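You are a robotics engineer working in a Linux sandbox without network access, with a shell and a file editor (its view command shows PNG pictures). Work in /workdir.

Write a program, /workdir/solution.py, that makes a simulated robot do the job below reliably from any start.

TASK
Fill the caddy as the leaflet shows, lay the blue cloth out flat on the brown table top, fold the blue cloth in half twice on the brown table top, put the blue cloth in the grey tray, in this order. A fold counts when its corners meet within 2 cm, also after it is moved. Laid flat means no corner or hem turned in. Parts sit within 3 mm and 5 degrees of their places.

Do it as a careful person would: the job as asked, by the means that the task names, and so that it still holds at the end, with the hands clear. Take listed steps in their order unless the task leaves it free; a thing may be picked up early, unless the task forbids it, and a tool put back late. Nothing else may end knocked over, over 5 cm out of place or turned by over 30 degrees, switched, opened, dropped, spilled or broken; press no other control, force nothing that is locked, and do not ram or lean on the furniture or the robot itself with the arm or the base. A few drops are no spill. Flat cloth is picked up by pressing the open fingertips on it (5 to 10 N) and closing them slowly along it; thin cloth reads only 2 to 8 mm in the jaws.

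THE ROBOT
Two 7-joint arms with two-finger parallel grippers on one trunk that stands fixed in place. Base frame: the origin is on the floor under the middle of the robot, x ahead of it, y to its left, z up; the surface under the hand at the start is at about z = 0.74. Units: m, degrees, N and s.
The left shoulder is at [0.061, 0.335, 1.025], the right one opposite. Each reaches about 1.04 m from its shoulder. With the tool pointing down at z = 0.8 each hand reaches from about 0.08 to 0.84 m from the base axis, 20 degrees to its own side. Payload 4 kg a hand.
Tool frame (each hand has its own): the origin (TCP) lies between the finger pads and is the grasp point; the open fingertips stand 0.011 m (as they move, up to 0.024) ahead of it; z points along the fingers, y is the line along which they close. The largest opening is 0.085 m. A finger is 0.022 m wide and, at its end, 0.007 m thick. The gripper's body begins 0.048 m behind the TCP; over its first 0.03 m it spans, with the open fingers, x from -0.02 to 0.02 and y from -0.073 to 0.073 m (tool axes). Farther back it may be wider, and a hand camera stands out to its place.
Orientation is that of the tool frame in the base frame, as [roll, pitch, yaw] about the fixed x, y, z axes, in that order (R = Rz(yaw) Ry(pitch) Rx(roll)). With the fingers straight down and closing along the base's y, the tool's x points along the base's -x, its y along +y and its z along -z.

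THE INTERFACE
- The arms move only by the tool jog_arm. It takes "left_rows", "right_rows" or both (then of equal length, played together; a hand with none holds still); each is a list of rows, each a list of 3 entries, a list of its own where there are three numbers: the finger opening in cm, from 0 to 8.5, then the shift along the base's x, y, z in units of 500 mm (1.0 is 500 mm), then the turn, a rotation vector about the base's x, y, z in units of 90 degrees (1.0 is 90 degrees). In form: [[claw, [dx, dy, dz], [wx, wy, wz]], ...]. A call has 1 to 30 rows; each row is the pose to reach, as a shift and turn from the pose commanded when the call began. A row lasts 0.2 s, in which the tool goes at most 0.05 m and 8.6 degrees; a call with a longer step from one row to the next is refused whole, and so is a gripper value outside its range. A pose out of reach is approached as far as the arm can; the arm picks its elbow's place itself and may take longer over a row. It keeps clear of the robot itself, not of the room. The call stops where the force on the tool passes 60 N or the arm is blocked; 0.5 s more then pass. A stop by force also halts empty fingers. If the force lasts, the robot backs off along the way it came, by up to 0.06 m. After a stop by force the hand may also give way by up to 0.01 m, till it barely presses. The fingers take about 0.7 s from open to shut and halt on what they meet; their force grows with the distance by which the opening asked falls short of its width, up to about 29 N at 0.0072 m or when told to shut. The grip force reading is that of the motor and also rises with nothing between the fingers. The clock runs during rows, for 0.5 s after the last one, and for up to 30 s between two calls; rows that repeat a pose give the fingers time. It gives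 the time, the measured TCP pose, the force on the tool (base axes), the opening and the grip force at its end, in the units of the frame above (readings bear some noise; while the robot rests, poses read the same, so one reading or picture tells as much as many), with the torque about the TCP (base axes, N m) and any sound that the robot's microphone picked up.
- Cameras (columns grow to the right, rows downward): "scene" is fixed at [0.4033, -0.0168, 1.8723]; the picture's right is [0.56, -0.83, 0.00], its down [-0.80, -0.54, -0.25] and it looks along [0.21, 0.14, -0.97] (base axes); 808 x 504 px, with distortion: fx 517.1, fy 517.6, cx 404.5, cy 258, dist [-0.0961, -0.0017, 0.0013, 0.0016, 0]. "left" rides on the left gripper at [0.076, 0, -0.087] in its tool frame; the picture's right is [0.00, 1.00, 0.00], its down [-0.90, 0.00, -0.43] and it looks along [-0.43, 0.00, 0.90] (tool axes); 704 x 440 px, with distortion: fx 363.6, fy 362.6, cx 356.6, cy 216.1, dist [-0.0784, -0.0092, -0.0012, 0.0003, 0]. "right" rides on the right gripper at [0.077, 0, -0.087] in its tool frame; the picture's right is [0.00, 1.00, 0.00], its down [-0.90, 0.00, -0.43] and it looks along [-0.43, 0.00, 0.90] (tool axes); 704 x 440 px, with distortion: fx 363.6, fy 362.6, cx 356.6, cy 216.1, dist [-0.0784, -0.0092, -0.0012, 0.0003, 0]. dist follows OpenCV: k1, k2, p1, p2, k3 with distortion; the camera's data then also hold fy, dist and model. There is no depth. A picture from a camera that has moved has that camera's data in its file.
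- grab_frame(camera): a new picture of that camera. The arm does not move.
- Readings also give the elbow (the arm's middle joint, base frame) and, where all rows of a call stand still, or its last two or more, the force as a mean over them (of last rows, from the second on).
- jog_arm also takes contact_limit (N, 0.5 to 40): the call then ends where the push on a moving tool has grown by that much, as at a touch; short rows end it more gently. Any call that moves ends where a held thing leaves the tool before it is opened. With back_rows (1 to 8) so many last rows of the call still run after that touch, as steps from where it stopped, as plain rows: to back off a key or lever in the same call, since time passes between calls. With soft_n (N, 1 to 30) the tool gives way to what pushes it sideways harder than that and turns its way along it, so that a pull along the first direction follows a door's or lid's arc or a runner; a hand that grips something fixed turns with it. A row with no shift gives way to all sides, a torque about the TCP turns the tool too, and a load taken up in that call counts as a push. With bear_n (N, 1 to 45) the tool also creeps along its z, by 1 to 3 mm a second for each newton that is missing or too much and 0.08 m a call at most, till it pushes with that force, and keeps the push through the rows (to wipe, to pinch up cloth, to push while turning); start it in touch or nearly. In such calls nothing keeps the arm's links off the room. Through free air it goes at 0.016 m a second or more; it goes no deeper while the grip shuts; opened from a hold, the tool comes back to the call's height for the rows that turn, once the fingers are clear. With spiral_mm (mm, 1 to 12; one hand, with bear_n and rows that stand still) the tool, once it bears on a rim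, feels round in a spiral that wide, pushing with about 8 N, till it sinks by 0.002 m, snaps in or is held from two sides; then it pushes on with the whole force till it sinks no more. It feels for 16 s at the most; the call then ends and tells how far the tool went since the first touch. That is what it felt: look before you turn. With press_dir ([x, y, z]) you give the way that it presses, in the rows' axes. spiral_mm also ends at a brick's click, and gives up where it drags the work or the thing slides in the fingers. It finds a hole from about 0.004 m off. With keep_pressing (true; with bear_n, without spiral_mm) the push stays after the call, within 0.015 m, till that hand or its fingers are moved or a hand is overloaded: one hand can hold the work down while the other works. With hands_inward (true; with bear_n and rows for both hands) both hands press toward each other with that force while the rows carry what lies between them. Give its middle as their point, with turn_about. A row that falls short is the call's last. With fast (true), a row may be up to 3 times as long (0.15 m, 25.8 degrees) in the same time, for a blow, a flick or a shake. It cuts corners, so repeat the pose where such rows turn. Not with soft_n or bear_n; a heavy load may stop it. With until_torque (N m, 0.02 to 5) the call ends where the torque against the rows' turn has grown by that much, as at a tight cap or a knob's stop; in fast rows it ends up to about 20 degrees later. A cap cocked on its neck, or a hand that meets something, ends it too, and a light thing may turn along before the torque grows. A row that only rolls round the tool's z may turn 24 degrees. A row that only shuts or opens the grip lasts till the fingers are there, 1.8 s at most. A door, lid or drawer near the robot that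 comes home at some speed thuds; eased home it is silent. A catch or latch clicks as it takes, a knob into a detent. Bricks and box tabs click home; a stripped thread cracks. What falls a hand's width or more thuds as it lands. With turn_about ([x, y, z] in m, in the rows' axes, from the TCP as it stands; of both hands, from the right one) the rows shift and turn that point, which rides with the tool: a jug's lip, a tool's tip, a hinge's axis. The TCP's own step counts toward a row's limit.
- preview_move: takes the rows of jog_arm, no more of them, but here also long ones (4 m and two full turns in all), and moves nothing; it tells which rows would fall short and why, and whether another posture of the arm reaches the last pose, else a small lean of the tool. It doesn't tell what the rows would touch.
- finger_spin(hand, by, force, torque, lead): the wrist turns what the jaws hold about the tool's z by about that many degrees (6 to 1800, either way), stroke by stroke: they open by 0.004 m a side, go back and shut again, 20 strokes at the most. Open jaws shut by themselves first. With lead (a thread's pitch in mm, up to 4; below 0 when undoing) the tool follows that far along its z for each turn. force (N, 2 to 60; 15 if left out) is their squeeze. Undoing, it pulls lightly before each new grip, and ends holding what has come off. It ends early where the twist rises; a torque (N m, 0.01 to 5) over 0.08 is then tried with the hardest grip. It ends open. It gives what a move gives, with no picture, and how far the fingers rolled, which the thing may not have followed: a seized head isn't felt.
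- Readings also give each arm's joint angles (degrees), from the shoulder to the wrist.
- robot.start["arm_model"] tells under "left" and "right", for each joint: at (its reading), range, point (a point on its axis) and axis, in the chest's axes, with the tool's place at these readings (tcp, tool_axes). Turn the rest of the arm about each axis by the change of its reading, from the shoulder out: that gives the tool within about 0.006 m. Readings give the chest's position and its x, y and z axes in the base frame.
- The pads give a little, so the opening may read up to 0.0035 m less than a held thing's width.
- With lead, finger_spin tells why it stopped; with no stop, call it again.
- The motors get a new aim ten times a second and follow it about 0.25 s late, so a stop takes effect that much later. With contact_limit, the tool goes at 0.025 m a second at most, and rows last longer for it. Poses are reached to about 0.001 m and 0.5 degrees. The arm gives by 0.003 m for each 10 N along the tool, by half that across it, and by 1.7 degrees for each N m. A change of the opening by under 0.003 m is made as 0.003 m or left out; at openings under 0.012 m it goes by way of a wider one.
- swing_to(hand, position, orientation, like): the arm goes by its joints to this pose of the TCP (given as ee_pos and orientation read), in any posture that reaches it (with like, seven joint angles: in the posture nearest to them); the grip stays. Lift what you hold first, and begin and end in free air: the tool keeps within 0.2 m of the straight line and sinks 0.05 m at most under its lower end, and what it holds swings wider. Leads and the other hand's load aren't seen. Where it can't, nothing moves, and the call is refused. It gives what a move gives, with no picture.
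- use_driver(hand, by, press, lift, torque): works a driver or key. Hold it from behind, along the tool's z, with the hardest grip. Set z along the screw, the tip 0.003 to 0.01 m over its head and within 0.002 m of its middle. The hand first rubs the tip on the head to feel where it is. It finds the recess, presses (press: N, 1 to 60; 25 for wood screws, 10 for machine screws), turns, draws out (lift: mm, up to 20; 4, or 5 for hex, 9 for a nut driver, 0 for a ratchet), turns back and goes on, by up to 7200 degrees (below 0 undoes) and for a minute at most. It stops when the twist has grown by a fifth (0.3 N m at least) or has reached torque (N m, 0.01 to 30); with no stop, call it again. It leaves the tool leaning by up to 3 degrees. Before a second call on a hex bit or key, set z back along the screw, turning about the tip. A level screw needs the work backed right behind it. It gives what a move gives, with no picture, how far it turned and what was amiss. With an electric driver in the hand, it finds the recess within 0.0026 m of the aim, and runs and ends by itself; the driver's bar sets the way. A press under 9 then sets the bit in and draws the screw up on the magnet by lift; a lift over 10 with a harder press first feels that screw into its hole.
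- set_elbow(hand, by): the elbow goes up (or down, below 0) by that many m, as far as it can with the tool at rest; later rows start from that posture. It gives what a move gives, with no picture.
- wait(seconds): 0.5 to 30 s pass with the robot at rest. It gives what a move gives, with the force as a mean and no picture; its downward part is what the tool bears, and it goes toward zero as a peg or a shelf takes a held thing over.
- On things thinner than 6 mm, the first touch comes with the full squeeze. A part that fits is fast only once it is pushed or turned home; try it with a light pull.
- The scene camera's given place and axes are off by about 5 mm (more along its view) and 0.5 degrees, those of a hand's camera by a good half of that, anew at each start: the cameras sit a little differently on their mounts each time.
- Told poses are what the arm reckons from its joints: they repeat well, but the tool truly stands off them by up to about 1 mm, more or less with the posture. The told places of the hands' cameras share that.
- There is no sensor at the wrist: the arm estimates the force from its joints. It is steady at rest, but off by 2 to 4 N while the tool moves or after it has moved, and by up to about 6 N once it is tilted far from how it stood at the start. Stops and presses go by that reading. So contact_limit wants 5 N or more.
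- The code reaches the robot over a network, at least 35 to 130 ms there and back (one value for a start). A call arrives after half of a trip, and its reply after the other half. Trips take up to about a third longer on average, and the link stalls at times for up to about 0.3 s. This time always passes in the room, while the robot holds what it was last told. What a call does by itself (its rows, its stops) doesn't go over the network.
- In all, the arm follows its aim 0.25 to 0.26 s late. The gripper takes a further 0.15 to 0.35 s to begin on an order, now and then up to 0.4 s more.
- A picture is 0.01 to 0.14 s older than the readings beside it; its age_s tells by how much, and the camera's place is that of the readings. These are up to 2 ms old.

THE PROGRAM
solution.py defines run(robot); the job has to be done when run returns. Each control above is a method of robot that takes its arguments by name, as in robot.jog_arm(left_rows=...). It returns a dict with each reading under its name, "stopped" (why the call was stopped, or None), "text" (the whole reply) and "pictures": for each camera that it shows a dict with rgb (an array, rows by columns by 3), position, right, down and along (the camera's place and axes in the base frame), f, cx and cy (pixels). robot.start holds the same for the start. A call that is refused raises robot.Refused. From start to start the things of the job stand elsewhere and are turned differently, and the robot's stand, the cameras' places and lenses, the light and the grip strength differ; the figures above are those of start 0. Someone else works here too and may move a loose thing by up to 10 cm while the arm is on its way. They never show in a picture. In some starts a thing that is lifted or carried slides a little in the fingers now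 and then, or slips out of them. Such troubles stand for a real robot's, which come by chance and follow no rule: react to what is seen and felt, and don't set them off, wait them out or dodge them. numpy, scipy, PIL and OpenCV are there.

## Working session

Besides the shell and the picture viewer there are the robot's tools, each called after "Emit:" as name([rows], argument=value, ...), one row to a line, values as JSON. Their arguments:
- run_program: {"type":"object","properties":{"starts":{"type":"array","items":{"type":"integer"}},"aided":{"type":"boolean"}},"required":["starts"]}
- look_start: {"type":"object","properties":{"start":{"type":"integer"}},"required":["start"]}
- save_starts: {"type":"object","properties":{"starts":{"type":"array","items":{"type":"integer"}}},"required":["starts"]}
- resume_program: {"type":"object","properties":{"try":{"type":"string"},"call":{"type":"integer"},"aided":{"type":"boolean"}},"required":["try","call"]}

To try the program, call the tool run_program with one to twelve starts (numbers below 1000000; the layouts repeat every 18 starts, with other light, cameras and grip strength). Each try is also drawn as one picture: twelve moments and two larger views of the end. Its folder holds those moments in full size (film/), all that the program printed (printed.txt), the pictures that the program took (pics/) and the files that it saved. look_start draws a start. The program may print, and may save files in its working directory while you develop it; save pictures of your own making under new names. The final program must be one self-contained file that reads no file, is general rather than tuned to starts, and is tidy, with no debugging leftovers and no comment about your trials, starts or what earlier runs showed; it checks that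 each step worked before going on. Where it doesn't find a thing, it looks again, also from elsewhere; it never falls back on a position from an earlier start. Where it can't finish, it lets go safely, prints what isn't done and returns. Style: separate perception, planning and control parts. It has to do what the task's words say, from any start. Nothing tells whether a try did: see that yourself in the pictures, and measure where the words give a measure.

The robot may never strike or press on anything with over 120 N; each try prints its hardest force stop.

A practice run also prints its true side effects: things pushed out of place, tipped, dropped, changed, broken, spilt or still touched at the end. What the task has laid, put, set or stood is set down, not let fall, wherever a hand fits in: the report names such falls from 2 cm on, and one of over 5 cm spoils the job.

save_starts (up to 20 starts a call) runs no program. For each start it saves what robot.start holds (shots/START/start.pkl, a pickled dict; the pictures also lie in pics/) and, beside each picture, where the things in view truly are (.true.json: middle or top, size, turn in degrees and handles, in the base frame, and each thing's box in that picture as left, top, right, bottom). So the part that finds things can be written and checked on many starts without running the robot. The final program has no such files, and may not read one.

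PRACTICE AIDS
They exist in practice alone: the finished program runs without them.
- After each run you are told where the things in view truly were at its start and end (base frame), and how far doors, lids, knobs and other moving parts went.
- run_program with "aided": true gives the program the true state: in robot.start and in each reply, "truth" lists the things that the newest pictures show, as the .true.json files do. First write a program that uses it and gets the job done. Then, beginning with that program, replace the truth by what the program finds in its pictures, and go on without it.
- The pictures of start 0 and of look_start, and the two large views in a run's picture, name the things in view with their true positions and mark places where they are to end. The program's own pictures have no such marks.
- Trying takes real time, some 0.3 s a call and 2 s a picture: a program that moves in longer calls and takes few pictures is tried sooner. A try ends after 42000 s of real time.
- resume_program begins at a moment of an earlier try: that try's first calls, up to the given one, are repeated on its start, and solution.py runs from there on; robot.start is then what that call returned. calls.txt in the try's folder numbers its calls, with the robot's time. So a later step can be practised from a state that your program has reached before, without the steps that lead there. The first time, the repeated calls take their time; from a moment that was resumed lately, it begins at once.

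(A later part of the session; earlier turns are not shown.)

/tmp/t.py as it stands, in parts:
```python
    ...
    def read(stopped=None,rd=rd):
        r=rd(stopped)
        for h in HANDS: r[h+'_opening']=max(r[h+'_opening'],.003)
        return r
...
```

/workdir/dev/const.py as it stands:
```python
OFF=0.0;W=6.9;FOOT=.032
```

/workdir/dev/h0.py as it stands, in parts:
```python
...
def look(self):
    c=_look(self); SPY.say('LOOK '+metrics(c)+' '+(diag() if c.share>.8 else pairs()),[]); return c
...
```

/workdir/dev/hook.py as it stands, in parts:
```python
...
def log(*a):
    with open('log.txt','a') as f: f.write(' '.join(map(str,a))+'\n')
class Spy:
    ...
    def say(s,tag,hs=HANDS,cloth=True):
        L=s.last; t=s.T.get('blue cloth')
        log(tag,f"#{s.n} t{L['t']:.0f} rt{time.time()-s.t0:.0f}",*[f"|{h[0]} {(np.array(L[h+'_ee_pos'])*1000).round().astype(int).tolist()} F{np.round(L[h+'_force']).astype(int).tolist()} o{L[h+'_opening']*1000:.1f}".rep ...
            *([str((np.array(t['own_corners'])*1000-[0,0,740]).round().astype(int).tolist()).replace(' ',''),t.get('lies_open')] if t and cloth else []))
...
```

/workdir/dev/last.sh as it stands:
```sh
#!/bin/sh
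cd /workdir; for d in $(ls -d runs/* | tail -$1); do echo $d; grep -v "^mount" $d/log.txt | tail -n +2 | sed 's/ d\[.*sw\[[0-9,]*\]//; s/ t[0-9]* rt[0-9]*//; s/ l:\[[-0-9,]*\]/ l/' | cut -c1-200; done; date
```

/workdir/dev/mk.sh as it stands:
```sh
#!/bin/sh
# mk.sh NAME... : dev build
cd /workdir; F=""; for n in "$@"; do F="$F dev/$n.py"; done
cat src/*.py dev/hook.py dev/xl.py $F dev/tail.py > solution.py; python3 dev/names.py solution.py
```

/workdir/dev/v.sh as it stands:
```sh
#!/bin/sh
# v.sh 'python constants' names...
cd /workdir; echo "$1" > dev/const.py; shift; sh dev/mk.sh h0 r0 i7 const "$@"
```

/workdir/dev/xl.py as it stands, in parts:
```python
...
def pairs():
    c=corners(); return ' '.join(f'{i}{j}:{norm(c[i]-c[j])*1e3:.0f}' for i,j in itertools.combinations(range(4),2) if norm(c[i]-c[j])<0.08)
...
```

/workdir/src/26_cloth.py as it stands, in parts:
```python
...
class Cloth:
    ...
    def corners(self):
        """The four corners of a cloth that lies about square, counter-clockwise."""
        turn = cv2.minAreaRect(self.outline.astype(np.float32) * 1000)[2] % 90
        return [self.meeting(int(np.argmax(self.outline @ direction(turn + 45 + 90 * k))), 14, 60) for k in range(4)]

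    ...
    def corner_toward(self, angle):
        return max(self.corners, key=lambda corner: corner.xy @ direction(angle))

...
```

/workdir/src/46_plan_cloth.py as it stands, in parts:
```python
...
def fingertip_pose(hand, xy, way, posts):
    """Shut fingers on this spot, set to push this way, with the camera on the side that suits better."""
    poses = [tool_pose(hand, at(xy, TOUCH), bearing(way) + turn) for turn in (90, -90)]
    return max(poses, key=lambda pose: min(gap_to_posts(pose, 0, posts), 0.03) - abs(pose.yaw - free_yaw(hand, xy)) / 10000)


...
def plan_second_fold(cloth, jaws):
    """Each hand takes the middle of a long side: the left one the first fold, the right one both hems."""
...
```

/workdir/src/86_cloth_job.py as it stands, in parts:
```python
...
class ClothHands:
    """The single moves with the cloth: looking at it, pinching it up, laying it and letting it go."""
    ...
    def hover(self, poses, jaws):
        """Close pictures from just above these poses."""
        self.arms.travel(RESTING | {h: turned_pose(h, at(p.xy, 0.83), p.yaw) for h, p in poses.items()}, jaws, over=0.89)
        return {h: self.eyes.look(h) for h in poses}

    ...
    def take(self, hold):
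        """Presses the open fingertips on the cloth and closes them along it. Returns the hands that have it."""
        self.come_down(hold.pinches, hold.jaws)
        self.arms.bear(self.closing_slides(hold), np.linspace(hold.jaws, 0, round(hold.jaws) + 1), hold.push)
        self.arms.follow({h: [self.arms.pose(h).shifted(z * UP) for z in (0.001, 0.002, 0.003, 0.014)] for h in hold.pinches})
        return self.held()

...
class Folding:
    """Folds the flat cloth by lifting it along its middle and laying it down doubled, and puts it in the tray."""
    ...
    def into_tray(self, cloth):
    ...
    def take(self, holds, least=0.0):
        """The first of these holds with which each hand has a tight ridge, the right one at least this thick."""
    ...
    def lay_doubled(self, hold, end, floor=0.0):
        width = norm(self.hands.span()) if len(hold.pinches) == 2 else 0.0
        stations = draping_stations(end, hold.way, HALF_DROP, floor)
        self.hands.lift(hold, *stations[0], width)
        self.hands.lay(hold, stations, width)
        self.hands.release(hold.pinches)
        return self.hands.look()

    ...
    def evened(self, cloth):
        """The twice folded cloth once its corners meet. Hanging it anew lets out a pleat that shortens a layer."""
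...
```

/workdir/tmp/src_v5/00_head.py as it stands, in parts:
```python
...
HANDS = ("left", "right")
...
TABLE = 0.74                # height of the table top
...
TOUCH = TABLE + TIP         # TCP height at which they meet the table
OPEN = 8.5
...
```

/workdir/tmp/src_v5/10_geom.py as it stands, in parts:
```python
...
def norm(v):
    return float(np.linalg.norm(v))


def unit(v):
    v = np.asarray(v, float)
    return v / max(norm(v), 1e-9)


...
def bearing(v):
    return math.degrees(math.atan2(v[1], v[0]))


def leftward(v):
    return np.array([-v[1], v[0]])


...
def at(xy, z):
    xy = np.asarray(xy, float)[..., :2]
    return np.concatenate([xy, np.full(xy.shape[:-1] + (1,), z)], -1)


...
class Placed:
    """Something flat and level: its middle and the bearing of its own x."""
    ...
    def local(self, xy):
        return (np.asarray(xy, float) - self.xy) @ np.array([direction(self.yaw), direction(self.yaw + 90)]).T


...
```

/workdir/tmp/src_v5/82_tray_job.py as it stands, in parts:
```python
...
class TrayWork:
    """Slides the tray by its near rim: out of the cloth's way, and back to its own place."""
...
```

```bash
cd /workdir && for f in hook xl h0 r0 tail j4 mock; do echo "#### $f"; cat dev/$f.py; done; sed -n 1,60p dev/i7.py
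```

```text
#### hook

# ================= dev hooks
import pickle, time
def log(*a):
    with open('log.txt','a') as f: f.write(' '.join(map(str,a))+'\n')
class Spy:
    def __init__(s,robot):
        s.r=robot; s.start=robot.start; s.Refused=robot.Refused; s.T={}; s.n=0; s.t0=time.time(); s.last=robot.start; s.upd(robot.start); s.k=0
    def upd(s,r):
        for t in r.get('truth',[]): s.T[t['name']]=t
    def __getattr__(s,name):
        def call(**kw):
            r=getattr(s.r,name)(**kw); s.n+=1; s.upd(r)
            if 'left_ee_pos' in r: s.last=r
            if name=='grab_frame':
                import sys; f=sys._getframe(1); names=[]
                while f and len(names)<4:
                    if f.f_code.co_name not in('picture','<listcomp>','<dictcomp>','g'): names.append(f.f_code.co_name)
                    f=f.f_back
                cam=kw['camera']; s.k+=1; tag=names[1] if names[0]=='look' and len(names)>1 else names[0]
                pickle.dump((r['pictures'][cam],dict(s.T),{k:v for k,v in s.last.items() if k not in('pictures','truth')}),open(f'p{s.n:03d}{cam[0]}_{tag}.pkl','wb'))
            elif r.get('stopped') and 'as much as was asked' not in r['stopped']: log('  STOP',s.n,str(r['stopped'])[:110])
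            return r
        return call
    def say(s,tag,hs=HANDS,cloth=True):
        L=s.last; t=s.T.get('blue cloth')
        log(tag,f"#{s.n} t{L['t']:.0f} rt{time.time()-s.t0:.0f}",*[f"|{h[0]} {(np.array(L[h+'_ee_pos'])*1000).round().astype(int).tolist()} F{np.round(L[h+'_force']).astype(int).tolist()} o{L[h+'_opening']*1000:.1f}".replace(', ',',') for h in hs],
            *([str((np.array(t['own_corners'])*1000-[0,0,740]).round().astype(int).tolist()).replace(' ',''),t.get('lies_open')] if t and cloth else []))
def trace(cls,name,hs=HANDS,cloth=True):
    f=getattr(cls,name)
    def g(self,*a,**k):
        try: r=f(self,*a,**k)
        except Trouble as e: SPY.say(name+' TROUBLE '+str(e),hs,cloth); raise
        SPY.say(name+(' -> '+str(np.round(r,3)) if isinstance(r,(float,bool,np.bool_)) else ''),hs,cloth); return r
    setattr(cls,name,g)
_print=print
def print(*a): log('PRINT',*a)
def _wrap_survey(f):
    def survey(self,*a,**k):
        had={h:self.mounts[h] is None for h in HANDS}; r=f(self,*a,**k)
        for h in HANDS:
            if had[h] and self.mounts[h] is not None: log('mount',h,(self.mounts[h]*1000).round(2))
        return r
    return survey
Eyes.survey=_wrap_survey(Eyes.survey)
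def spyfn(name,fmt):
    f=globals()[name]
    def g(*a,**k):
        r=f(*a,**k); log('  ',name,fmt(r,*a)); return r
    globals()[name]=g
#### xl
arms=eyes=None
def corners(): return np.array(SPY.T['blue cloth']['own_corners'])
def pairs():
    c=corners(); return ' '.join(f'{i}{j}:{norm(c[i]-c[j])*1e3:.0f}' for i,j in itertools.combinations(range(4),2) if norm(c[i]-c[j])<0.08)
def begin(robot):
    global SPY,arms,eyes; SPY=Spy(robot); arms=Arms(SPY); eyes=Eyes(arms); return arms,eyes
def look(tag='look',z=1.06):
    c=SPY.T['blue cloth']['centre']; arms.travel({h:tool_pose(h,[c[0],c[1]+SIDE[h]*.13,z],-90*SIDE[h]) for h in HANDS},OPEN,over=0.9)
    for h in HANDS: eyes.look(h)
    SPY.say('LOOK '+tag+' '+pairs(),[])
def snap(hs=HANDS):
    for h in hs: eyes.look(h)
def press_pinch(P,w,push,steps=2,lift=0.015):
    arms.follow({h:[p.at_height(TOUCH+0.003)] for h,p in P.items()},step=0.015)
    arms.bear({h:[w,w,w]+list(np.linspace(w,0,steps+1)[1:]) for h in P},push); SPY.say('shut',list(P),False)
    arms.follow({h:[arms.pose(h).shifted([0,0,lift])] for h in P}); SPY.say('pinched',list(P))
def lay(H,end,way,across,wd,yaws,lean=0,step=.02):
    def pp(back,z): return {h:Pose(at(end-way*back+SIDE[h]*wd/2*across,TOUCH+z),yaws[h],tuple(-SIDE[h]*lean*across)) for h in HANDS}
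    st=[pp(H+.08,H+.02),pp(H+.05,H-.005),pp(H-.01,H-.035),pp(.03,.022),pp(0,.004)]
    arms.go({h:[st[0][h]] for h in HANDS},step=0.03); SPY.say('hang')
    arms.go({h:[s[h] for s in st[1:]] for h in HANDS},step=step); SPY.say('laid '+pairs())
def release(w=1.5):
    arms.set_jaws(HANDS,w); arms.go({h:[arms.pose(h).shifted([0,0,.05])] for h in HANDS},step=.025); SPY.say('released '+pairs())
def skew(tag,ps=((0,2),(0,3))):
    c=corners()[:,:2]; a,b=arms.pose('left'),arms.pose('right'); u=unit(a.xy-b.xy); v=leftward(u); L=np.column_stack([(c-b.xy)@u,np.abs((c-b.xy)@v)])*1e3
    log('   SKEW',tag,[(L[i]-L[j]).round().astype(int).tolist() for i,j in ps],'tq',[np.round(SPY.last[h+'_torque'],2).tolist() for h in HANDS])
def pinch2(P,w,push,steps=4,slide=None,lift=0.012,pre=3):
    """slide: hand -> xy shift over the closing"""
    arms.follow({h:[p.at_height(TOUCH+0.003)] for h,p in P.items()},step=0.015)
    ops=[w]*pre+list(np.linspace(w,0,steps+1)[1:]); sh=[0]*pre+list(np.linspace(0,1,steps+1)[1:]); slide=slide or {}
    arms.jog({h:[(arms.pose(h).shifted([0.00015*(k%2)]).shifted(f*np.array(slide.get(h,(0,0)))),o) for k,(o,f) in enumerate(zip(ops,sh))] for h in P},bear_n=push); SPY.say('shut',list(P),False)
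    if lift: arms.follow({h:[arms.pose(h).shifted([0,0,lift])] for h in P}); SPY.say('pinched',list(P))
def iron(sw,pin_xy,a,b,gap=.0035,step=.012):
    pn='left' if sw=='right' else 'right'; u=unit(np.subtract(b,a)); best=None
    for y1 in (90,-90):
        for y2 in range(0,360,30):
            S=tool_pose(sw,at(a,TOUCH),bearing(u)+y1); Pn=tool_pose(pn,at(pin_xy,TOUCH),y2)
            sc=min(gap_between_hands(S,Pn),.04)-abs(nearest_angle(S.yaw-bearing(u)-y1,0))/200-(abs(S.yaw-free_yaw(sw,a))+abs(Pn.yaw-free_yaw(pn,pin_xy)))/20000
            if best is None or sc>best[0]: best=(sc,S,Pn)
    _,S,Pn=best
    arms.travel({sw:S.at_height(.79),pn:Pn.at_height(.79)},0.0,over=.84)
    arms.follow({sw:[S.at_height(TOUCH+.004)],pn:[Pn.at_height(TOUCH+.002)]},step=.015)
    arms.jog({pn:[(arms.pose(pn),0.0)]*3},bear_n=14,keep_pressing=True); SPY.say('pin',HANDS,False)
    p=arms.pose(sw).at_height(TOUCH+gap); arms.follow({sw:[p,p.shifted(np.subtract(b,a)*.65)]},step=step); SPY.say('half')
    arms.follow({sw:[p.shifted(np.subtract(b,a))]},step=step); SPY.say('swiped')
    arms.go({h:[arms.pose(h).shifted([0,0,.04])] for h in HANDS})
def pin_and(sw,pin_xy,a,u):
    pn='left' if sw=='right' else 'right'; best=None
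    for y1 in (90,-90):
        for y2 in range(0,360,30):
            S=tool_pose(sw,at(a,TOUCH),bearing(u)+y1); Pn=tool_pose(pn,at(pin_xy,TOUCH),y2)
            sc=min(gap_between_hands(S,Pn),.04)-abs(nearest_angle(S.yaw-bearing(u)-y1,0))/200-(abs(S.yaw-free_yaw(sw,a))+abs(Pn.yaw-free_yaw(pn,pin_xy)))/20000
            if best is None or sc>best[0]: best=(sc,S,Pn)
    _,S,Pn=best
    arms.travel({sw:S.at_height(.79),pn:Pn.at_height(.79)},0.0,over=.84)
    arms.follow({sw:[S.at_height(TOUCH+.008)],pn:[Pn.at_height(TOUCH+.002)]},step=.015)
    arms.jog({pn:[(arms.pose(pn),0.0)]*3},bear_n=10,keep_pressing=True); return S
#### h0
def diag():
    c=corners(); return f"D{norm(c[0]-c[2])*1e3:.0f},{norm(c[1]-c[3])*1e3:.0f} S{[round(norm(c[k]-c[k-3])*1e3) for k in range(4)]}".replace(', ',',')
def metrics(c): return f"sh {c.share:.2f}"+(f" L{(c.lengths*1e3).round().astype(int).tolist()} d{(c.diagonals*1e3).round().astype(int).tolist()} g{[(round(k.gap*1e3),round(k.angle)) for k in c.corners]} sw{[round(c.swerve(*s)*1e3) for s in c.sides]}".replace(', ',',') if all(k.gap<.04 and abs(k.angle-90)<32 for k in c.corners) else '')
_look=ClothHands.look
def look(self):
    c=_look(self); SPY.say('LOOK '+metrics(c)+' '+(diag() if c.share>.8 else pairs()),[]); return c
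ClothHands.look=look
def rel(h):
    c=corners(); p=arms.pose(h); d=np.linalg.norm(c-p.pos,axis=1); k=int(np.argmin(d))
    if d[k]>.09: return f"{h[0]}:{[round(p.rotation.inv().apply(q-p.pos)[1]*1e3) for q in c]}o{arms.opening(h)*1e3:.1f}".replace(' ','')
    return f"{h[0]}:c{k}{(p.rotation.inv().apply(c[k]-p.pos)*1e3).round().astype(int).tolist()}o{arms.opening(h)*1e3:.1f}y{p.yaw:.0f}".replace(' ','')
def after(cls,name,pics=False):
    f=getattr(cls,name)
    def g(self,*a,**k):
        r=f(self,*a,**k); hs=[h for h in HANDS if arms.jaws[h]==0 and arms.pose(h).pos[2]<1.045]
        log(' ',name,f'#{SPY.n}',f'{r:.3f}' if isinstance(r,float) else '',*[rel(h) for h in hs],pairs())
        if pics: snap(hs)
        return r
    setattr(cls,name,g)
after(ClothHands,'take',True); after(ClothHands,'stretch'); after(ClothHands,'lay',True)
spyfn('plan_work_area',lambda r,*a:r); spyfn('plan_pull',lambda r,e,by,p:f'{by*1e3:.0f}')
_job=do_job
def do_job(a,e,to_do):
    global arms,eyes; arms,eyes=a,e; _job(a,e,to_do); SPY.say('END '+pairs(),[])
_real=run
def run(robot):
    global SPY; SPY=Spy(robot); _real(SPY)
#### r0
def resume(robot,area,ml,mr):
    begin(robot); eyes.mounts={'left':np.array(ml)/1000,'right':np.array(mr)/1000}
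    log('mount left',np.array(ml)); log('mount right',np.array(mr))
    if 'blue cloth' not in SPY.T: eyes.look('right')
    return ClothHands(arms,eyes,WorkArea(*area),SPY.T['blue cloth']['centre'][:2])
#### tail
_run=run
def run(robot):
    try: _run(robot)
    except Exception:
        import traceback; log(traceback.format_exc()[-900:])
#### j4
def probe(xy,yaw,push=4.,tag='',first=False):
    p=tool_pose('right',at(xy,TOUCH+.012),yaw)
    if first: arms.travel({'left':RESTING['left'],'right':p.at_height(.81)},0.,over=.89)
    arms.follow({'right':[p,p.shifted(-.006*UP)]},step=.02)
    arms.jog({'right':[(arms.pose('right'),0.)]*4},bear_n=push); z=arms.pose('right').pos[2]; F=arms.force('right')[2]
    arms.rise(['right'],.012); log(f'PROBE {tag} z{(z-TOUCH)*1e3:.2f} F{F:.1f}'); return z
def lab(H,key,flat):
    F=Folding(H,None,[]); cloth=H.look(); a,b=cloth.side_toward(-90); m=(a+b)/2; u=unit(b-a); v=leftward(u)
    probe(m+.09*u-.025*v,-225,tag='bare',first=True); probe(m+.09*u+.03*v,-225,tag='two'); probe(m+.09*u+.03*v,-225,8.,tag='two 8N')
    C0=corners(); hold=plan_second_fold(cloth,OFF); H.take(hold); log('TRIAL x off',((arms.pose('right').pos[0]-C0[:,0].mean())*1e3).round(1))
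    end=np.array([.548,-.03]); cloth=F.lay_doubled(hold,end)
    tip=min(cloth.corners,key=lambda c:c.xy@[1,1]); w=tip.inward; C=corners(); log('tip',(tip.xy*1e3).round(1),'corners uv',(Placed(tip.xy,bearing(w)-45).local(C[:,:2])*1e3).round().astype(int).tolist())
    for k,s in enumerate((-.02,.008,.014,.02,.026,.034,.06)): probe(tip.xy+(s-.007)*w,bearing(w)-270,tag=f's{s*1e3:.0f}',first=k==0)
    probe(tip.xy+.053*w,bearing(w)-270,8.,tag='s60 8N'); H.look()
#### mock
exec(open('/workdir/dev/lib.py').read())
for _f in sorted(glob.glob('/workdir/src/[6-9]*.py')): exec(compile(open(_f).read(),_f,'exec'))
MOST=globals().get('MOST',8)
class Mock:
    class Refused(Exception): pass
    def __init__(s):
        s.P={h:RESTING[h] for h in HANDS}; s.o={h:.085 for h in HANDS}; s.t=0; s.start=s.read(); s.lean=0
    def read(s,stopped=None):
        r={'stopped':stopped,'t':s.t}
        for h,p in s.P.items():
            j=(p.yaw-free_yaw(h,p.pos))*(1 if h=='right' else -1)
            r.update({h+'_ee_pos':p.pos.copy(),h+'_orientation':p.rotation.as_euler('xyz',degrees=True),h+'_joint angles':[0]*6+[j],h+'_opening':s.o[h],h+'_force':[0,0,0]})
        return r
    def jog_arm(s,left_rows=None,right_rows=None,fast=False,contact_limit=None,**k):
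        R={h:r for h,r in(('left',left_rows),('right',right_rows)) if r}; base=dict(s.P); n=len(list(R.values())[0]); assert n<=30 and all(len(r)==n for r in R.values())
        for i in range(n):
            for h,r in R.items():
                c,d,w=r[i]; assert 0<=c<=8.5; b=base[h]; q=pose_of(b.pos+np.array(d)*.5,Rotation.from_rotvec(np.array(w)*90,degrees=True)*b.rotation,s.P[h].yaw); f=3 if fast else 1
                assert norm(q.pos-s.P[h].pos)<=.05*f and (q.rotation*s.P[h].rotation.inv()).magnitude()<=math.radians(8.6*f),(h,i,q,s.P[h])
                s.P[h]=q; s.o[h]=max(c/100,.002); s.lean=max(s.lean,norm(q.lean))
                if abs(q.yaw-free_yaw(h,q.pos))>153: print('   yaw limit',h,q.pos,q.yaw)
            s.t+=.2
            if gap_between_hands(*s.P.values())<0.004: print('   hands near',s.P)
            if contact_limit==5 and norm(s.P['left'].xy-s.P['right'].xy)>getattr(s,'taut',.27): s.t+=.5; return s.read('force')
        s.t+=.5; return s.read()
def stored(a):
    b=a.replace('l_','r_'); n=int(a.split('/p')[-1][:3]); b=b.replace(f'/p{n:03d}',f'/p{n+1:03d}'); (va,T,_),(vb,T,_)=vw(a),vw(b); return find_cloth([va,vb],T['blue cloth']['centre'][:2])
KNOWN={80: (254.0, [0.363, -0.348, 0.201], [0.78, 1.25, 2.96, -0.63, -0.37, -2.37], [-2.13, 3.34, 4.92, -0.32, -0.65, 0.3]), 87: (255.0, [0.33, -0.402, 0.057], [-0.74, 3.51, -1.76, 0.16, 0.28, 0.61], [-3.38, 2.99, 4.03, -0.18, 0.83, -0.42]), 89: (291.0, [0.33, -0.348, 0.204], [-1.24, 3.15, -0.57, -0.27, -0.8, -1.11], [-1.36, 3.93, -1.55, 0.07, -0.36, -1.77]), 82: (341.0, [0.33, -0.348, 0.336], [-1.21, -2.18, -4.03, -0.13, -1.04, -7.1], [-0.48, -0.18, 0.25, -0.01, 0.88, 2.99]), 85: (604.0, [0.366, -0.402, 0.222], [3.07, -0.07, -4.42, 0.52, -3.68, 13.24], [0.09, -0.22, -5.48, -0.09, 0.02, 2.27]), 88: (344.0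, [0.366, -0.297, 0.258], [1.53, 2.76, 2.87, -0.46, 0.98, -4.14], [1.4, -0.85, 3.29, -0.32, -0.91, 0.7])}
def fold2_trial(H,cells,w,push,rows,off=0.0,inset=.009,fold_inset=.019,slack=.002):
    cloth=H.look(); C0=corners(); near=np.argsort(C0[:,0])[:2]; a,b=cloth.side_toward(-90); u=unit(b-a); u=u*np.sign(u[0]); along=leftward(u)
    n=C0[near[np.argmin(C0[near]@at(u,0))],:2]; m=cloth.edge_near(n+cells*.01215*u); m=m+u*((n-m)@u+cells*.01215+off)
    spots={'left':cloth.edge_near(m+CLOTH/2*along)-fold_inset*along,'right':cloth.edge_near(m)+inset*along}
    P={h:tool_pose(h,at(m+((xy-m)@along)*along,TOUCH),bearing(-SIDE[h]*along)) for h,xy in spots.items()}
    hold=Hold(P,{'left':-90.,'right':-270.},90.,0.,jaws=w,push=push,slack=slack)
    H.come_down(P,w); arms.bear(H.closing_slides(hold),np.linspace(w,0,rows),push); o0=[arms.opening(h)*1e3 for h in HANDS]
    arms.rise(P,.014); eyes.look('right'); C1=corners(); far=[k for k in range(4) if k not in near]; near=sorted(near,key=lambda k:C0[k,2]); far=[next(j for j in far if (j-k)%2) for k in near]
    log(f'TRIAL k{cells} w{w} F{push} rows{rows} off{off*1e3:.0f} in{inset*1e3:.0f}: o {o0[0]:.1f}/{o0[1]:.1f} -> {arms.opening("left")*1e3:.1f}/{arms.opening("right")*1e3:.1f}',
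        *[f'| c{k} z{(C0[k,2]-.74)*1e3:.0f} at{((arms.pose("right").xy-C0[k,:2])@u-cells*.01215)*1e3:+.0f} near{(C1[k,:2]-C0[k,:2])@u*1e3:.0f} far{(C0[j,:2]-C1[j,:2])@u*1e3:.0f}' for k,j in zip(near,far)])
    H.release(HANDS); return hold
def uncurl(H,k,w0,w1,s=.028,push=8):
    C=corners(); u=unit(C[(k+2)%4,:2]-C[k,:2]); z=min(C[k,2]-.741,.0177); tip=C[k,:2]-u*(.0177-math.sqrt(.0177**2-z*z))
    h='left' if tip[1]>C[:,1].mean() else 'right'; p=fingertip_pose(h,tip+s*u,u,[])
    H.come_down({h:p},w0); arms.bear({h:np.zeros(2)},np.linspace(w0,w1,5),push); eyes.look(h); c=corners()[k]
    arms.rise([h],.04); eyes.look(h); d=corners()[k]; log(f'UNCURL c{k} w{w0}>{w1} z{(C[k,2]-.74)*1e3:.0f} in grip s{(c[:2]-tip)@u*1e3:.0f} z{(c[2]-.74)*1e3:.0f} o{arms.opening(h)*1e3:.1f} after s{(d[:2]-tip)@u*1e3:.0f} z{(d[2]-.74)*1e3:.0f}')
def run(robot):
    begin(robot); eyes.look('right'); T=SPY.T['blue cloth']; key=min([k for k in KNOWN if (k in(87,82,85))==(T['lies_open']>.8)],key=lambda k:abs(KNOWN[k][0]-robot.start['t'])); H=resume(SPY.r,*KNOWN[key][1:]); lab(H,key,T['lies_open']>.8)
```

```bash
cd /workdir && cat src/00_head.py src/60_control.py src/40_reach.py
```

```text
"""Fill the cleaning caddy, spread the blue cloth, fold it twice and put it in the grey tray.

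Parts: geometry, perception (pictures to places), planning (places to poses),
control (poses to motion) and the job that ties them together.
Units are metres, degrees and newtons in the base frame; jaw openings are in cm.
"""
import itertools
import math
from dataclasses import dataclass, field, replace
from functools import cached_property

import cv2
import numpy as np
from scipy import ndimage
from scipy.optimize import least_squares
from scipy.spatial.transform import Rotation

HANDS = ("left", "right")
SIDE = {"left": 1.0, "right": -1.0}
TABLE = 0.74                # height of the table top
TIP = 0.024                 # nearly shut fingertips stand this far ahead of the TCP
TOUCH = TABLE + TIP         # TCP height at which they meet the table
OPEN = 8.5
SHOULDER = {"left": np.array([0.061, 0.335, 1.025]), "right": np.array([0.061, -0.335, 1.025])}
UPPER_ARM, FOREARM, HAND_LENGTH = 0.421, 0.314, 0.31
EASY_JOINTS = [-15, 20, 0, 88, 0, 78, -60]
WRIST_TURN = 148.0          # how far the last joint is turned either way
CLOTH = 0.292               # the cloth's side
HEAPED = 0.32               # a cloth that covers less than this share of its size is a heap
CAMERA_IN_TOOL = np.array([0.076, 0.0, -0.087])


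class Trouble(Exception):
    """A step that did not work."""


# ---------------------------------------------------------------- control

class Arms:
    """Moves both arms along poses and keeps their latest readings."""

    def __init__(self, robot):
        self.robot = robot
        self.reading = robot.start
        self.jaws = {h: min(OPEN, 100 * self.opening(h)) if self.opening(h) > 0.012 else 0.0 for h in HANDS}

    def pose(self, hand):
        pos = self.reading[hand + "_ee_pos"]
        rotation = Rotation.from_euler("xyz", self.reading[hand + "_orientation"], degrees=True)
        last_joint = self.reading[hand + "_joint angles"][6]
        return pose_of(pos, rotation, free_yaw(hand, pos) + (last_joint if hand == "right" else -last_joint))

    def opening(self, hand):
        return self.reading[hand + "_opening"]

    def holds(self, hand):
        return self.opening(hand) - self.jaws[hand] / 100 > 0.0011

    def force(self, hand):
        return np.array(self.reading[hand + "_force"])

    def jog(self, rows, **options):
        """One call; rows gives each hand's (pose, jaws) row by row. Returns why it stopped."""
        arguments = {}
        for hand, steps in rows.items():
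            now = self.pose(hand)
            back = now.rotation.inv()
            arguments[hand + "_rows"] = [[float(jaws), ((pose.pos - now.pos) / 0.5).tolist(),
                                          ((pose.rotation * back).as_rotvec(degrees=True) / 90).tolist()]
                                         for pose, jaws in steps]
            self.jaws[hand] = steps[-1][1]
        self.reading = self.robot.jog_arm(**arguments, **options)
        return self.reading["stopped"]

    def follow(self, paths, jaws=None, step=0.04, turn=8.0, hold=0, **options):
        """Takes the hands through their waypoints in step with each other. Returns why it stopped."""
        jaws = {h: self.jaws[h] if jaws is None else jaws for h in paths}
        legs = max(map(len, paths.values()))
        paths = {h: [self.pose(h), *p] + [p[-1]] * (legs - len(p)) for h, p in paths.items()}
        rows = {h: [] for h in paths}
        for i in range(legs):
            length = max(max(norm(p[i + 1].pos - p[i].pos) / step, p[i].turn_to(p[i + 1]) / turn) for p in paths.values())
            count = math.ceil(max(length, 1e-6 * (i == 0)))
            for h, p in paths.items():
                rows[h] += [p[i].toward(p[i + 1], (k + 1) / count) for k in range(count)]
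        rows = {h: r + r[-1:] * hold for h, r in rows.items()}
        total, done = max(map(len, rows.values())), 0
        while done < total:
            end = min(total, done + 30)
            for h, r in rows.items():
                now = self.pose(h)
                end = next((k for k in range(done + 1, end) if now.turn_to(r[k]) > 170), end)
            stopped = self.jog({h: [(p, jaws[h]) for p in r[done:end]] for h, r in rows.items()}, **options)
            if stopped:
                return stopped
            for h, r in rows.items():
                if norm(r[end - 1].pos - self.pose(h).pos) > 0.012 or r[end - 1].turn_to(self.pose(h)) > 5:
                    return f"the {h} arm fell short"
            done = end
        return None

    def go(self, paths, **options):
        """As follow, for moves that have to arrive."""
        stopped = self.follow(paths, **options)
        if stopped:
            raise Trouble(stopped)

    def set_jaws(self, hands, jaws):
        self.jog({h: [(self.pose(h), jaws)] for h in hands})

    def travel(self, goals, jaws=None, over=0.0):
        """A quick move through free air, first up to the height over. If an arm falls short, both begin anew."""
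        for last_try in (False, True):
            paths = travel_paths({h: self.pose(h) for h in goals}, goals, over)
            stopped = self.follow(paths, jaws=jaws, step=0.08, turn=20, fast=True, hold=1)
            if not stopped:
                return
            if last_try or "fell short" not in stopped:
                raise Trouble(stopped)
            self.unwind(HANDS)

    def is_wound(self, hand):
        """Whether the shoulder is turned to the back, where it soon meets its stop."""
        swivel, tilt = self.reading[hand + "_joint angles"][:2]
        return tilt < 0 or abs(swivel) > 110

    def unwind(self, hands):
        """Lifts these hands and swings them to their resting places with the elbows up and ahead."""
        for hand in hands:
            if self.pose(hand).pos[2] < 0.95:
                self.follow({hand: [within_reach(hand, self.pose(hand).at_height(0.97))]})
        for hand in sorted(hands, key=lambda h: norm(self.pose(h).xy - RESTING[h].xy)):
            self.reading = self.robot.swing_to(hand=hand, position=RESTING[hand].pos.tolist(), like=EASY_JOINTS,
                                               orientation=RESTING[hand].rotation.as_euler("xyz", degrees=True).tolist())

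    def let_go(self):
        """Sets down whatever the hands hold, and lifts them clear."""
        for hand in HANDS:
            if self.holds(hand):
                self.follow({hand: [self.pose(hand).at_height(TOUCH)]}, step=0.02, contact_limit=6)
            if self.pose(hand).pos[2] < 0.89:
                self.set_jaws([hand], min(OPEN, max(self.jaws[hand], 100 * self.opening(hand) + 1.0, 3.0)))
                self.follow({hand: [self.pose(hand).at_height(0.9)]})
        self.set_jaws(HANDS, OPEN)

    def lower(self, hand, pose, step=0.004):
        """Moves gently toward the pose till something is touched. Returns how far above it the hand stopped."""
        stopped = self.follow({hand: [pose]}, step=step, contact_limit=5.5)
        if stopped and "left the tool" in stopped:
            raise Trouble(stopped)
        return self.pose(hand).pos[2] - pose.pos[2]

    def bear(self, slides, openings, push):
        """Presses the fingertips down, then goes through these openings while each hand slides so far."""
        openings = [openings[0]] * 2 + list(openings)
        shares = [0.0] * 2 + list(np.linspace(0, 1, len(openings) - 2))
        # A hair's shift from row to row keeps the rows from waiting for the fingers.
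        self.jog({h: [(self.pose(h).shifted(share * np.asarray(slide)).shifted([0.00015 * (k % 2)]), jaws)
                      for k, (share, jaws) in enumerate(zip(shares, openings))] for h, slide in slides.items()}, bear_n=push)

    def rise(self, hands, by):
        return self.follow({h: [self.pose(h).shifted([0, 0, by])] for h in hands}, step=0.025)


class Eyes:
    """Takes pictures with the hands' cameras."""

    def __init__(self, arms):
        self.arms = arms
        self.mounts = {h: None for h in HANDS}

    def picture(self, hand):
        return self.arms.robot.grab_frame(camera=hand)["pictures"][hand]

    def view(self, hand, picture):
        mount = self.mounts[hand]
        return View(picture, np.zeros(6) if mount is None else mount, self.arms.opening(hand))

    def look(self, hand):
        return self.view(hand, self.picture(hand))

    def survey(self, hands=HANDS, attempt=0):
        """Views of the whole table from high up; each attempt looks from elsewhere.
        The first one with open fingers also finds how the cameras sit."""
        x, ys = SURVEYS[attempt % len(SURVEYS)]
        pictures = {h: [] for h in hands}
        for y in ys:
            self.arms.travel({h: tool_pose(h, [x, SIDE[h] * y, 1.07], -90 * SIDE[h]) for h in hands}, over=1.04)
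            for h in hands:
                pictures[h].append(self.picture(h))
        for h in hands:
            if self.mounts[h] is None and self.arms.jaws[h] == OPEN:
                self.mounts[h] = find_mount(pictures[h], self.arms.pose(h), self.arms.opening(h))
        return [self.view(h, picture) for h in hands for picture in pictures[h]]

    def search(self, what, find, hands=HANDS, views=None):
        """What find makes of a survey, looking again from elsewhere till it finds something."""
        for attempt in range(len(SURVEYS)):
            found = find(self.survey(hands, attempt) if attempt or not views else views)
            if found is not None:
                return found
        raise Trouble(f"the {what} is not to be seen")


# ---------------------------------------------------------------- planning: reach and clearance

# Balls (tool frame, radius) that wrap the knuckles, the camera, the gripper's body and the wrist.
HAND_BALLS = np.array([[0, -0.04, -0.04, 0.022], [0, 0.04, -0.04, 0.022], [0.08, -0.028, -0.1, 0.024],
                       [0.08, 0.028, -0.1, 0.024], [0, 0, -0.1, 0.046], [0, 0, -0.2, 0.048], [0, 0, -0.3, 0.052]])


def free_yaw(hand, xy):
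    """The yaw at which the last wrist joint stands in the middle of its range."""
    return bearing(np.asarray(xy)[:2] - SHOULDER[hand][:2]) - 180.0


def reach_margin(hand, pose):
    """Roughly how far (m) the pose lies inside what the arm can do with its elbow up and ahead."""
    along = pose.rotation.apply([0, 0, 1.0])
    wrist = pose.pos - HAND_LENGTH * along - SHOULDER[hand]
    span = norm(wrist)
    if not 0.26 < span < 0.71:
        return min(span - 0.26, 0.71 - span)
    out = wrist / span
    up = unit(np.array([0, 0, 1.0]) - out[2] * out)
    ahead = (UPPER_ARM ** 2 - FOREARM ** 2 + span ** 2) / (2 * span)
    elbow = ahead * out + math.sqrt(UPPER_ARM ** 2 - ahead ** 2) * up
    bend = math.degrees(math.acos(np.clip(unit(wrist - elbow) @ along, -1, 1)))
    return min(span - 0.26, 0.71 - span, (112 - bend) * 0.003, elbow[:2] @ unit(wrist[:2]) - 0.09)


def within_reach(hand, pose):
    """The pose, leant away from the shoulder or toward it as far as the arm needs."""
    outward = unit(pose.xy - SHOULDER[hand][:2])
    best = (-math.inf, pose)
    for extra in sorted(range(-24, 42), key=abs):
        leant = replace(pose, lean=tuple(np.add(pose.lean, extra * outward)))
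        margin = reach_margin(hand, leant)
        if margin > 0:
            return leant
        best = max(best, (margin, leant), key=lambda option: option[0])
    return best[1]


def turned_pose(hand, pos, yaw):
    """Fingers down at pos, turned toward this yaw as far as the wrist goes."""
    middle = free_yaw(hand, pos)
    return within_reach(hand, Pose(np.array(pos, float), float(np.clip(yaw, middle - WRIST_TURN, middle + WRIST_TURN))))


def tool_pose(hand, pos, yaw, period=360.0):
    """As turned_pose, for a yaw that may be reached either way round."""
    return turned_pose(hand, pos, nearest_angle(yaw, free_yaw(hand, pos), period))


def hand_balls(pose):
    return pose.pos + pose.rotation.apply(HAND_BALLS[:, :3]), HAND_BALLS[:, 3]


def gap_between_hands(one, other):
    (a, radii), (b, _) = hand_balls(one), hand_balls(other)
    return float((np.linalg.norm(a[:, None] - b, axis=2) - radii[:, None] - radii).min())


def kept_apart(poses, least=0.26):
    """The poses, moved apart if need be, so that two hands can turn without their cameras meeting."""
    span = poses["left"].xy - poses["right"].xy if len(poses) == 2 else [least, 0]
    extra = max(0.0, least - norm(span)) / 2 * unit(span)
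    return {h: turned_pose(h, pose.shifted(SIDE[h] * extra).pos, pose.yaw) if extra.any() else pose for h, pose in poses.items()}


def travel_paths(starts, goals, over):
    """Up to the height over, across and down to the goals."""
    rise, arrive = ({h: within_reach(h, p.at_height(over)) if over > p.pos[2] else p for h, p in poses.items()}
                    for poses in (starts, goals))
    halfway = {h: rise[h].toward(arrive[h], 0.5) for h in goals}
    halfway = {h: turned_pose(h, p.pos, p.yaw) for h, p in halfway.items()}
    return {h: [stage[h] for stage in (rise, kept_apart(rise), kept_apart(halfway), kept_apart(arrive), arrive, goals)] for h in goals}


def gap_to_posts(pose, jaws, posts):
    """How near the hand comes to upright posts (x, y, radius, top)."""
    if not len(posts):
        return math.inf
    posts = np.asarray(posts, float)
    fingers = np.array([[0, side * (jaws / 200 + 0.005), z] for side in (-1, 1) for z in (0.01, -0.015)])
    knuckles = np.array([[0, side * (jaws / 200 + 0.012), -0.04] for side in (-1, 1)])
    centres = pose.pos + pose.rotation.apply(np.vstack([fingers, knuckles, HAND_BALLS[:, :3]]))
    radii = np.r_[[0.012] * 4, [0.02] * 2, HAND_BALLS[:, 3]]
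    beside = np.linalg.norm(centres[:, None, :2] - posts[:, :2], axis=2) - posts[:, 2]
    above = np.maximum(centres[:, 2:] - posts[:, 3], 0)
    return float((np.hypot(np.maximum(beside, 0), above) - radii[:, None]).min())
```

```bash
cd /workdir && python3 - <<'E'
s=open('dev/h0.py').read()
a=s.index('_job=do_job'); b=s.index('_real=run')
s=s[:a]+'''_do=Job.do
def do(self):
    global arms,eyes; arms,eyes=self.arms,self.eyes; _do(self); SPY.say('END '+pairs(),[])
Job.do=do
def worst():
    c=corners(); return max(norm(c[i]-c[j]) for i,j in itertools.combinations(range(4),2))*1e3
_centred=Folding.centred
def centred(self,hold):
    r=_centred(self,hold); c=corners()[:,:2]; u=leftward(unit(hold.pinches['left'].xy-hold.pinches['right'].xy))
    log('  CENTRED moved',*[f"{(r.pinches[h].xy-hold.pinches[h].xy)@u*1e3:+.1f}" for h in HANDS],'right off truth',f"{(r.pinches['right'].xy-c.mean(0))@u*1e3:+.1f}",'layers',[round(float((r.pinches['right'].xy-(c[i]+c[j])/2)@u*1e3),1) for i,j in itertools.combinations(range(4),2) if norm(c[i]-c[j])>.2 and (j-i)%2]); return r
Folding.centred=centred
_sharp=sharpened
def sharpened(view,corner,z):
    r=_sharp(view,corner,z); P=Placed(r,bearing(corner.inward)-45); log('  SHARP moved',((r-corner.xy)*1e3).round(1),'corners uv',(P.local(corners()[:,:2])*1e3).round().astype(int).tolist()); return r
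_feel=ClothHands.feel
def feel(self,poses):
    w=worst(); r=_feel(self,poses); log('  FEEL',[round((z-p.pos[2])*1e3,2) for z,p in zip(r,poses)],f'worst {w:.0f}>{worst():.0f}'); return r
ClothHands.feel=feel
'''+s[b:]
open('dev/h0.py','w').write(s)
E
cat > dev/k1.py <<'E'
def lab(H,key,flat):
    tray=TrayWork.__new__(TrayWork); tray.arms,tray.eyes=arms,eyes; tray.home=Placed(np.array([.518,-.133]),-83.); tray.place=Placed(np.array([.816,-.129]),0.)
    F=Folding(H,tray,[]); F.bed=Bed(np.array([.548-TO_LIP,0.0]))
    holds=(F.centred(plan_second_fold(H.look(),JAWS+0.5*again)) for again in (0,1))
    cloth=F.evened(F.lay_doubled(F.take(holds,0.00255),F.bed.end))
    F.into_tray(cloth)
E
sh dev/v.sh 'JAWS=5.05' k1; cat src/*.py > tmp/clean.py; python3 dev/names.py tmp/clean.py; grep -n "plan_work_area\|take\|lay " runs/040_start80/log.txt | tail -12
```

```text
9:  take #114  l:c3[-6,6,27]o2.5y-224 r:c2[34,17,28]o1.5y-228 13:25
11:  lay #120  l:c1[10,-14,26]o2.5y-180 r:c2[28,24,13]o1.5y-180 
17:  take #147  l:[-127,131,132,-130]o2.0 r:[-128,130,131,-131]o2.0 
18:  lay #152  l:[130,132,133,129]o2.0 r:[129,131,133,129]o2.5 01:4 23:7
21:  take #163  l:[126,119,-116,-112]o2.7 r:[-125,-118,117,113]o3.2 01:9 23:6
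22:  lay #168  l:[-136,-91,-118,-116]o2.5 r:[135,90,117,115]o3.2 01:54 02:32 03:30 12:27 13:26 23:5
24:  take #180  r:[-156,-113,-131,-128]o1.5 01:54 02:40 03:38 12:18 13:17 23:6
27:  take #192  r:[-154,-115,-122,-128]o2.0 01:52 02:47 03:37 12:7 13:16 23:10
30:  take #204  r:[-140,-99,-111,-114]o2.0 01:53 02:44 03:37 12:12 13:17 23:8
33:  take #216  r:[-154,-111,-89,-127]o2.0 01:54 03:37 12:35 13:18 23:52
37:  take #250  r:[-155,-116,-93,-129]o2.5 01:52 03:38 12:38 13:15 23:52
38:  lay #254  r:[-126,-122,-98,-119]o2.5 03:34 12:30 13:74
```

Emit:
resume_program(try="runs/040_start80", call=159, aided=true)

```text
start 80: the program ran to its end; ended at 473 s after 154 calls; force stops 0; side effects: none; picture: runs/048_start80/film.png
truly, at the start (base frame, m): cleaning caddy middle [0.697, 0.301, 0.755], turned 84.0 degrees; screen cleaner middle [0.551, 0.275, 0.791], turned -152.0 degrees; dusting brush middle [0.609, 0.248, 0.783], turned -102.0 degrees; swab tube middle [0.459, 0.438, 0.782], turned 78.0 degrees; putty tub middle [0.46, 0.356, 0.769], turned 67.0 degrees; blue cloth middle [0.619, 0.092, 0.756], its own corners [[0.514, 0.145, 0.747], [0.554, 0.108, 0.741], [0.661, -0.002, 0.741], [0.751, 0.135, 0.768]], 28% lying open; brown table top top [0.74, -0.18, 0.74], turned -90.0 degrees; cloth tray top [0.518, -0.133, 0.744], turned -83.0 degrees; grey tray middle [0.518, -0.133, 0.752], turned -83.0 degrees
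truly, at the end (base frame, m): cleaning caddy middle [0.697, 0.302, 0.755], turned 84.0 degrees; screen cleaner middle [0.688, 0.228, 0.799], turned -26.0 degrees; dusting brush middle [0.693, 0.276, 0.791], turned -52.0 degrees; swab tube middle [0.699, 0.321, 0.79], turned 132.0 degrees; putty tub middle [0.704, 0.372, 0.777], turned 147.0 degrees; blue cloth middle [0.51, -0.136, 0.747], its own corners [[0.452, -0.214, 0.747], [0.452, -0.21, 0.745], [0.445, -0.213, 0.749], [0.448, -0.209, 0.748]], 26% lying open; brown table top top [0.74, -0.18, 0.74], turned -90.0 degrees; cloth tray top [0.519, -0.133, 0.744], turned -83.0 degrees; white spacer middle [0.49, -0.36, 0.751], turned -90.0 degrees; white spacer middle [0.565, -0.36, 0.751], turned -90.0 degrees; grey tray middle [0.519, -0.133, 0.752], turned -83.0 degrees; white spacer middle [0.49, -0.406, 0.751], turned -90.0 degrees; white spacer middle [0.565, -0.406, 0.751], turned -90.0 degrees; white spacer middle [0.49, -0.452, 0.751], turned -90.0 degrees; white spacer middle [0.565, -0.452, 0.751], turned -90.0 degrees; white spacer middle [0.49, -0.498, 0.751], turned -90.0 degrees
```

```bash
cd /workdir && sh dev/last.sh 1
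```

```text
runs/048_start80
  CENTRED moved -1.5 +0.1 right off truth +0.6 layers [2.1, -1.0]
  take #13  lo3.2 r:[-128,-118,130,127]o3.5 01:14 23:7
  lay #18  lo3.2 r:[130,114,132,131]o3.5 01:18 02:3 03:2 12:20 13:20 23:4
LOOK sh 0.26 L[142,142,146,143] 01:18 02:5 03:2 12:20 13:20 23:5 #25 [[418,-68,3],[433,-77,1],[414,-70,4],[417,-66,3]] 0.26
  SHARP moved [-1.1 -2.2] corners uv [[5, 2], [20, -7], [1, 0], [4, 4]]
  FEEL [np.float64(1.8), np.float64(2.4)] worst 20>20
  take #39  r:[-130,-115,-133,-131]o2.7 01:18 02:4 03:2 12:20 13:20 23:4
  lay #43  r:[-130,-127,-137,-135]o2.7 01:5 02:7 03:9 12:11 13:9 23:6
LOOK sh 0.26 L[144,147,143,143] 01:5 02:7 03:9 12:11 13:9 23:6 #50 [[418,-73,4],[421,-70,1],[411,-72,5],[413,-66,4]] 0.26
  SHARP moved [-1.3 -4.3] corners uv [[8, 1], [11, 4], [1, 2], [3, 8]]
  FEEL [np.float64(1.8), np.float64(2.4)] worst 11>11
  take #64  r:[-127,-124,-133,-131]o3.5 01:5 02:6 03:8 12:10 13:9 23:6
  lay #68  r:[-130,-128,-135,-134]o3.5 01:7 02:5 03:9 12:9 13:7 23:7
LOOK sh 0.26 L[147,148,144,140] 01:7 02:5 03:9 12:9 13:6 23:7 #75 [[418,-71,4],[419,-65,1],[413,-70,5],[414,-63,4]] 0.26
  SHARP moved [-0.8 -3.9] corners uv [[6, 2], [7, 8], [1, 3], [2, 10]]
  FEEL [np.float64(2.3), np.float64(2.5)] worst 9>9
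LOOK sh 0.26 L[149,144,145,139] 01:7 02:5 03:9 12:9 13:7 23:7 #106 [[418,-71,4],[419,-65,1],[413,-70,5],[413,-63,4]] 0.26
  take #111  r:[-126,-125,-132,-131]o3.5 01:7 02:6 03:9 12:10 13:7 23:7
  lay #115  r:[-129,-128,-135,-132]o3.5 01:5 02:8 03:7 12:10 13:7 23:5
LOOK sh 0.30 L[145,151,153,149] 01:5 02:8 03:7 12:9 13:5 23:6 #122 [[642,-206,7],[643,-202,5],[635,-204,9],[639,-200,8]] 0.26
  SHARP moved [-2.3 -0.8] corners uv [[9, 1], [10, 5], [2, 3], [6, 7]]
  FEEL [np.float64(2.2), np.float64(2.5)] worst 9>9
LOOK sh 0.29 L[150,149,152,146] 01:4 02:7 03:6 12:9 13:5 23:5 #153 [[452,-214,7],[452,-210,5],[445,-213,9],[448,-209,8]] 0.26
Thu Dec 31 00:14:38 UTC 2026
```

```bash
cd /workdir && cat > dev/k2.py <<'E'
def corners_meet(self, cloth):
    corner = cloth.corner_toward(self.bed.way - 135)
    pose = fingertip_pose("right", corner.xy, corner.inward, self.posts)
    tip = sharpened(self.hands.hover({"right": pose}, OPEN)["right"], corner, TABLE + self.bed.floor + 0.002)
    self.hands.feel([replace(pose, pos=at(tip + inset * corner.inward, TOUCH + self.bed.floor)) for inset in (0.01, 0.014, 0.018, 0.022, 0.042)])
    return worst() < 18
Folding.corners_meet=corners_meet
Job.ATTEMPTS=2
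E
sed -i 's/\[round((z-p.pos\[2\])\*1e3,2) for/[round(float(z-p.pos[2])*1e3,2) for/' dev/h0.py; sh dev/mk.sh h0 k2
```

```text
(no output)
```

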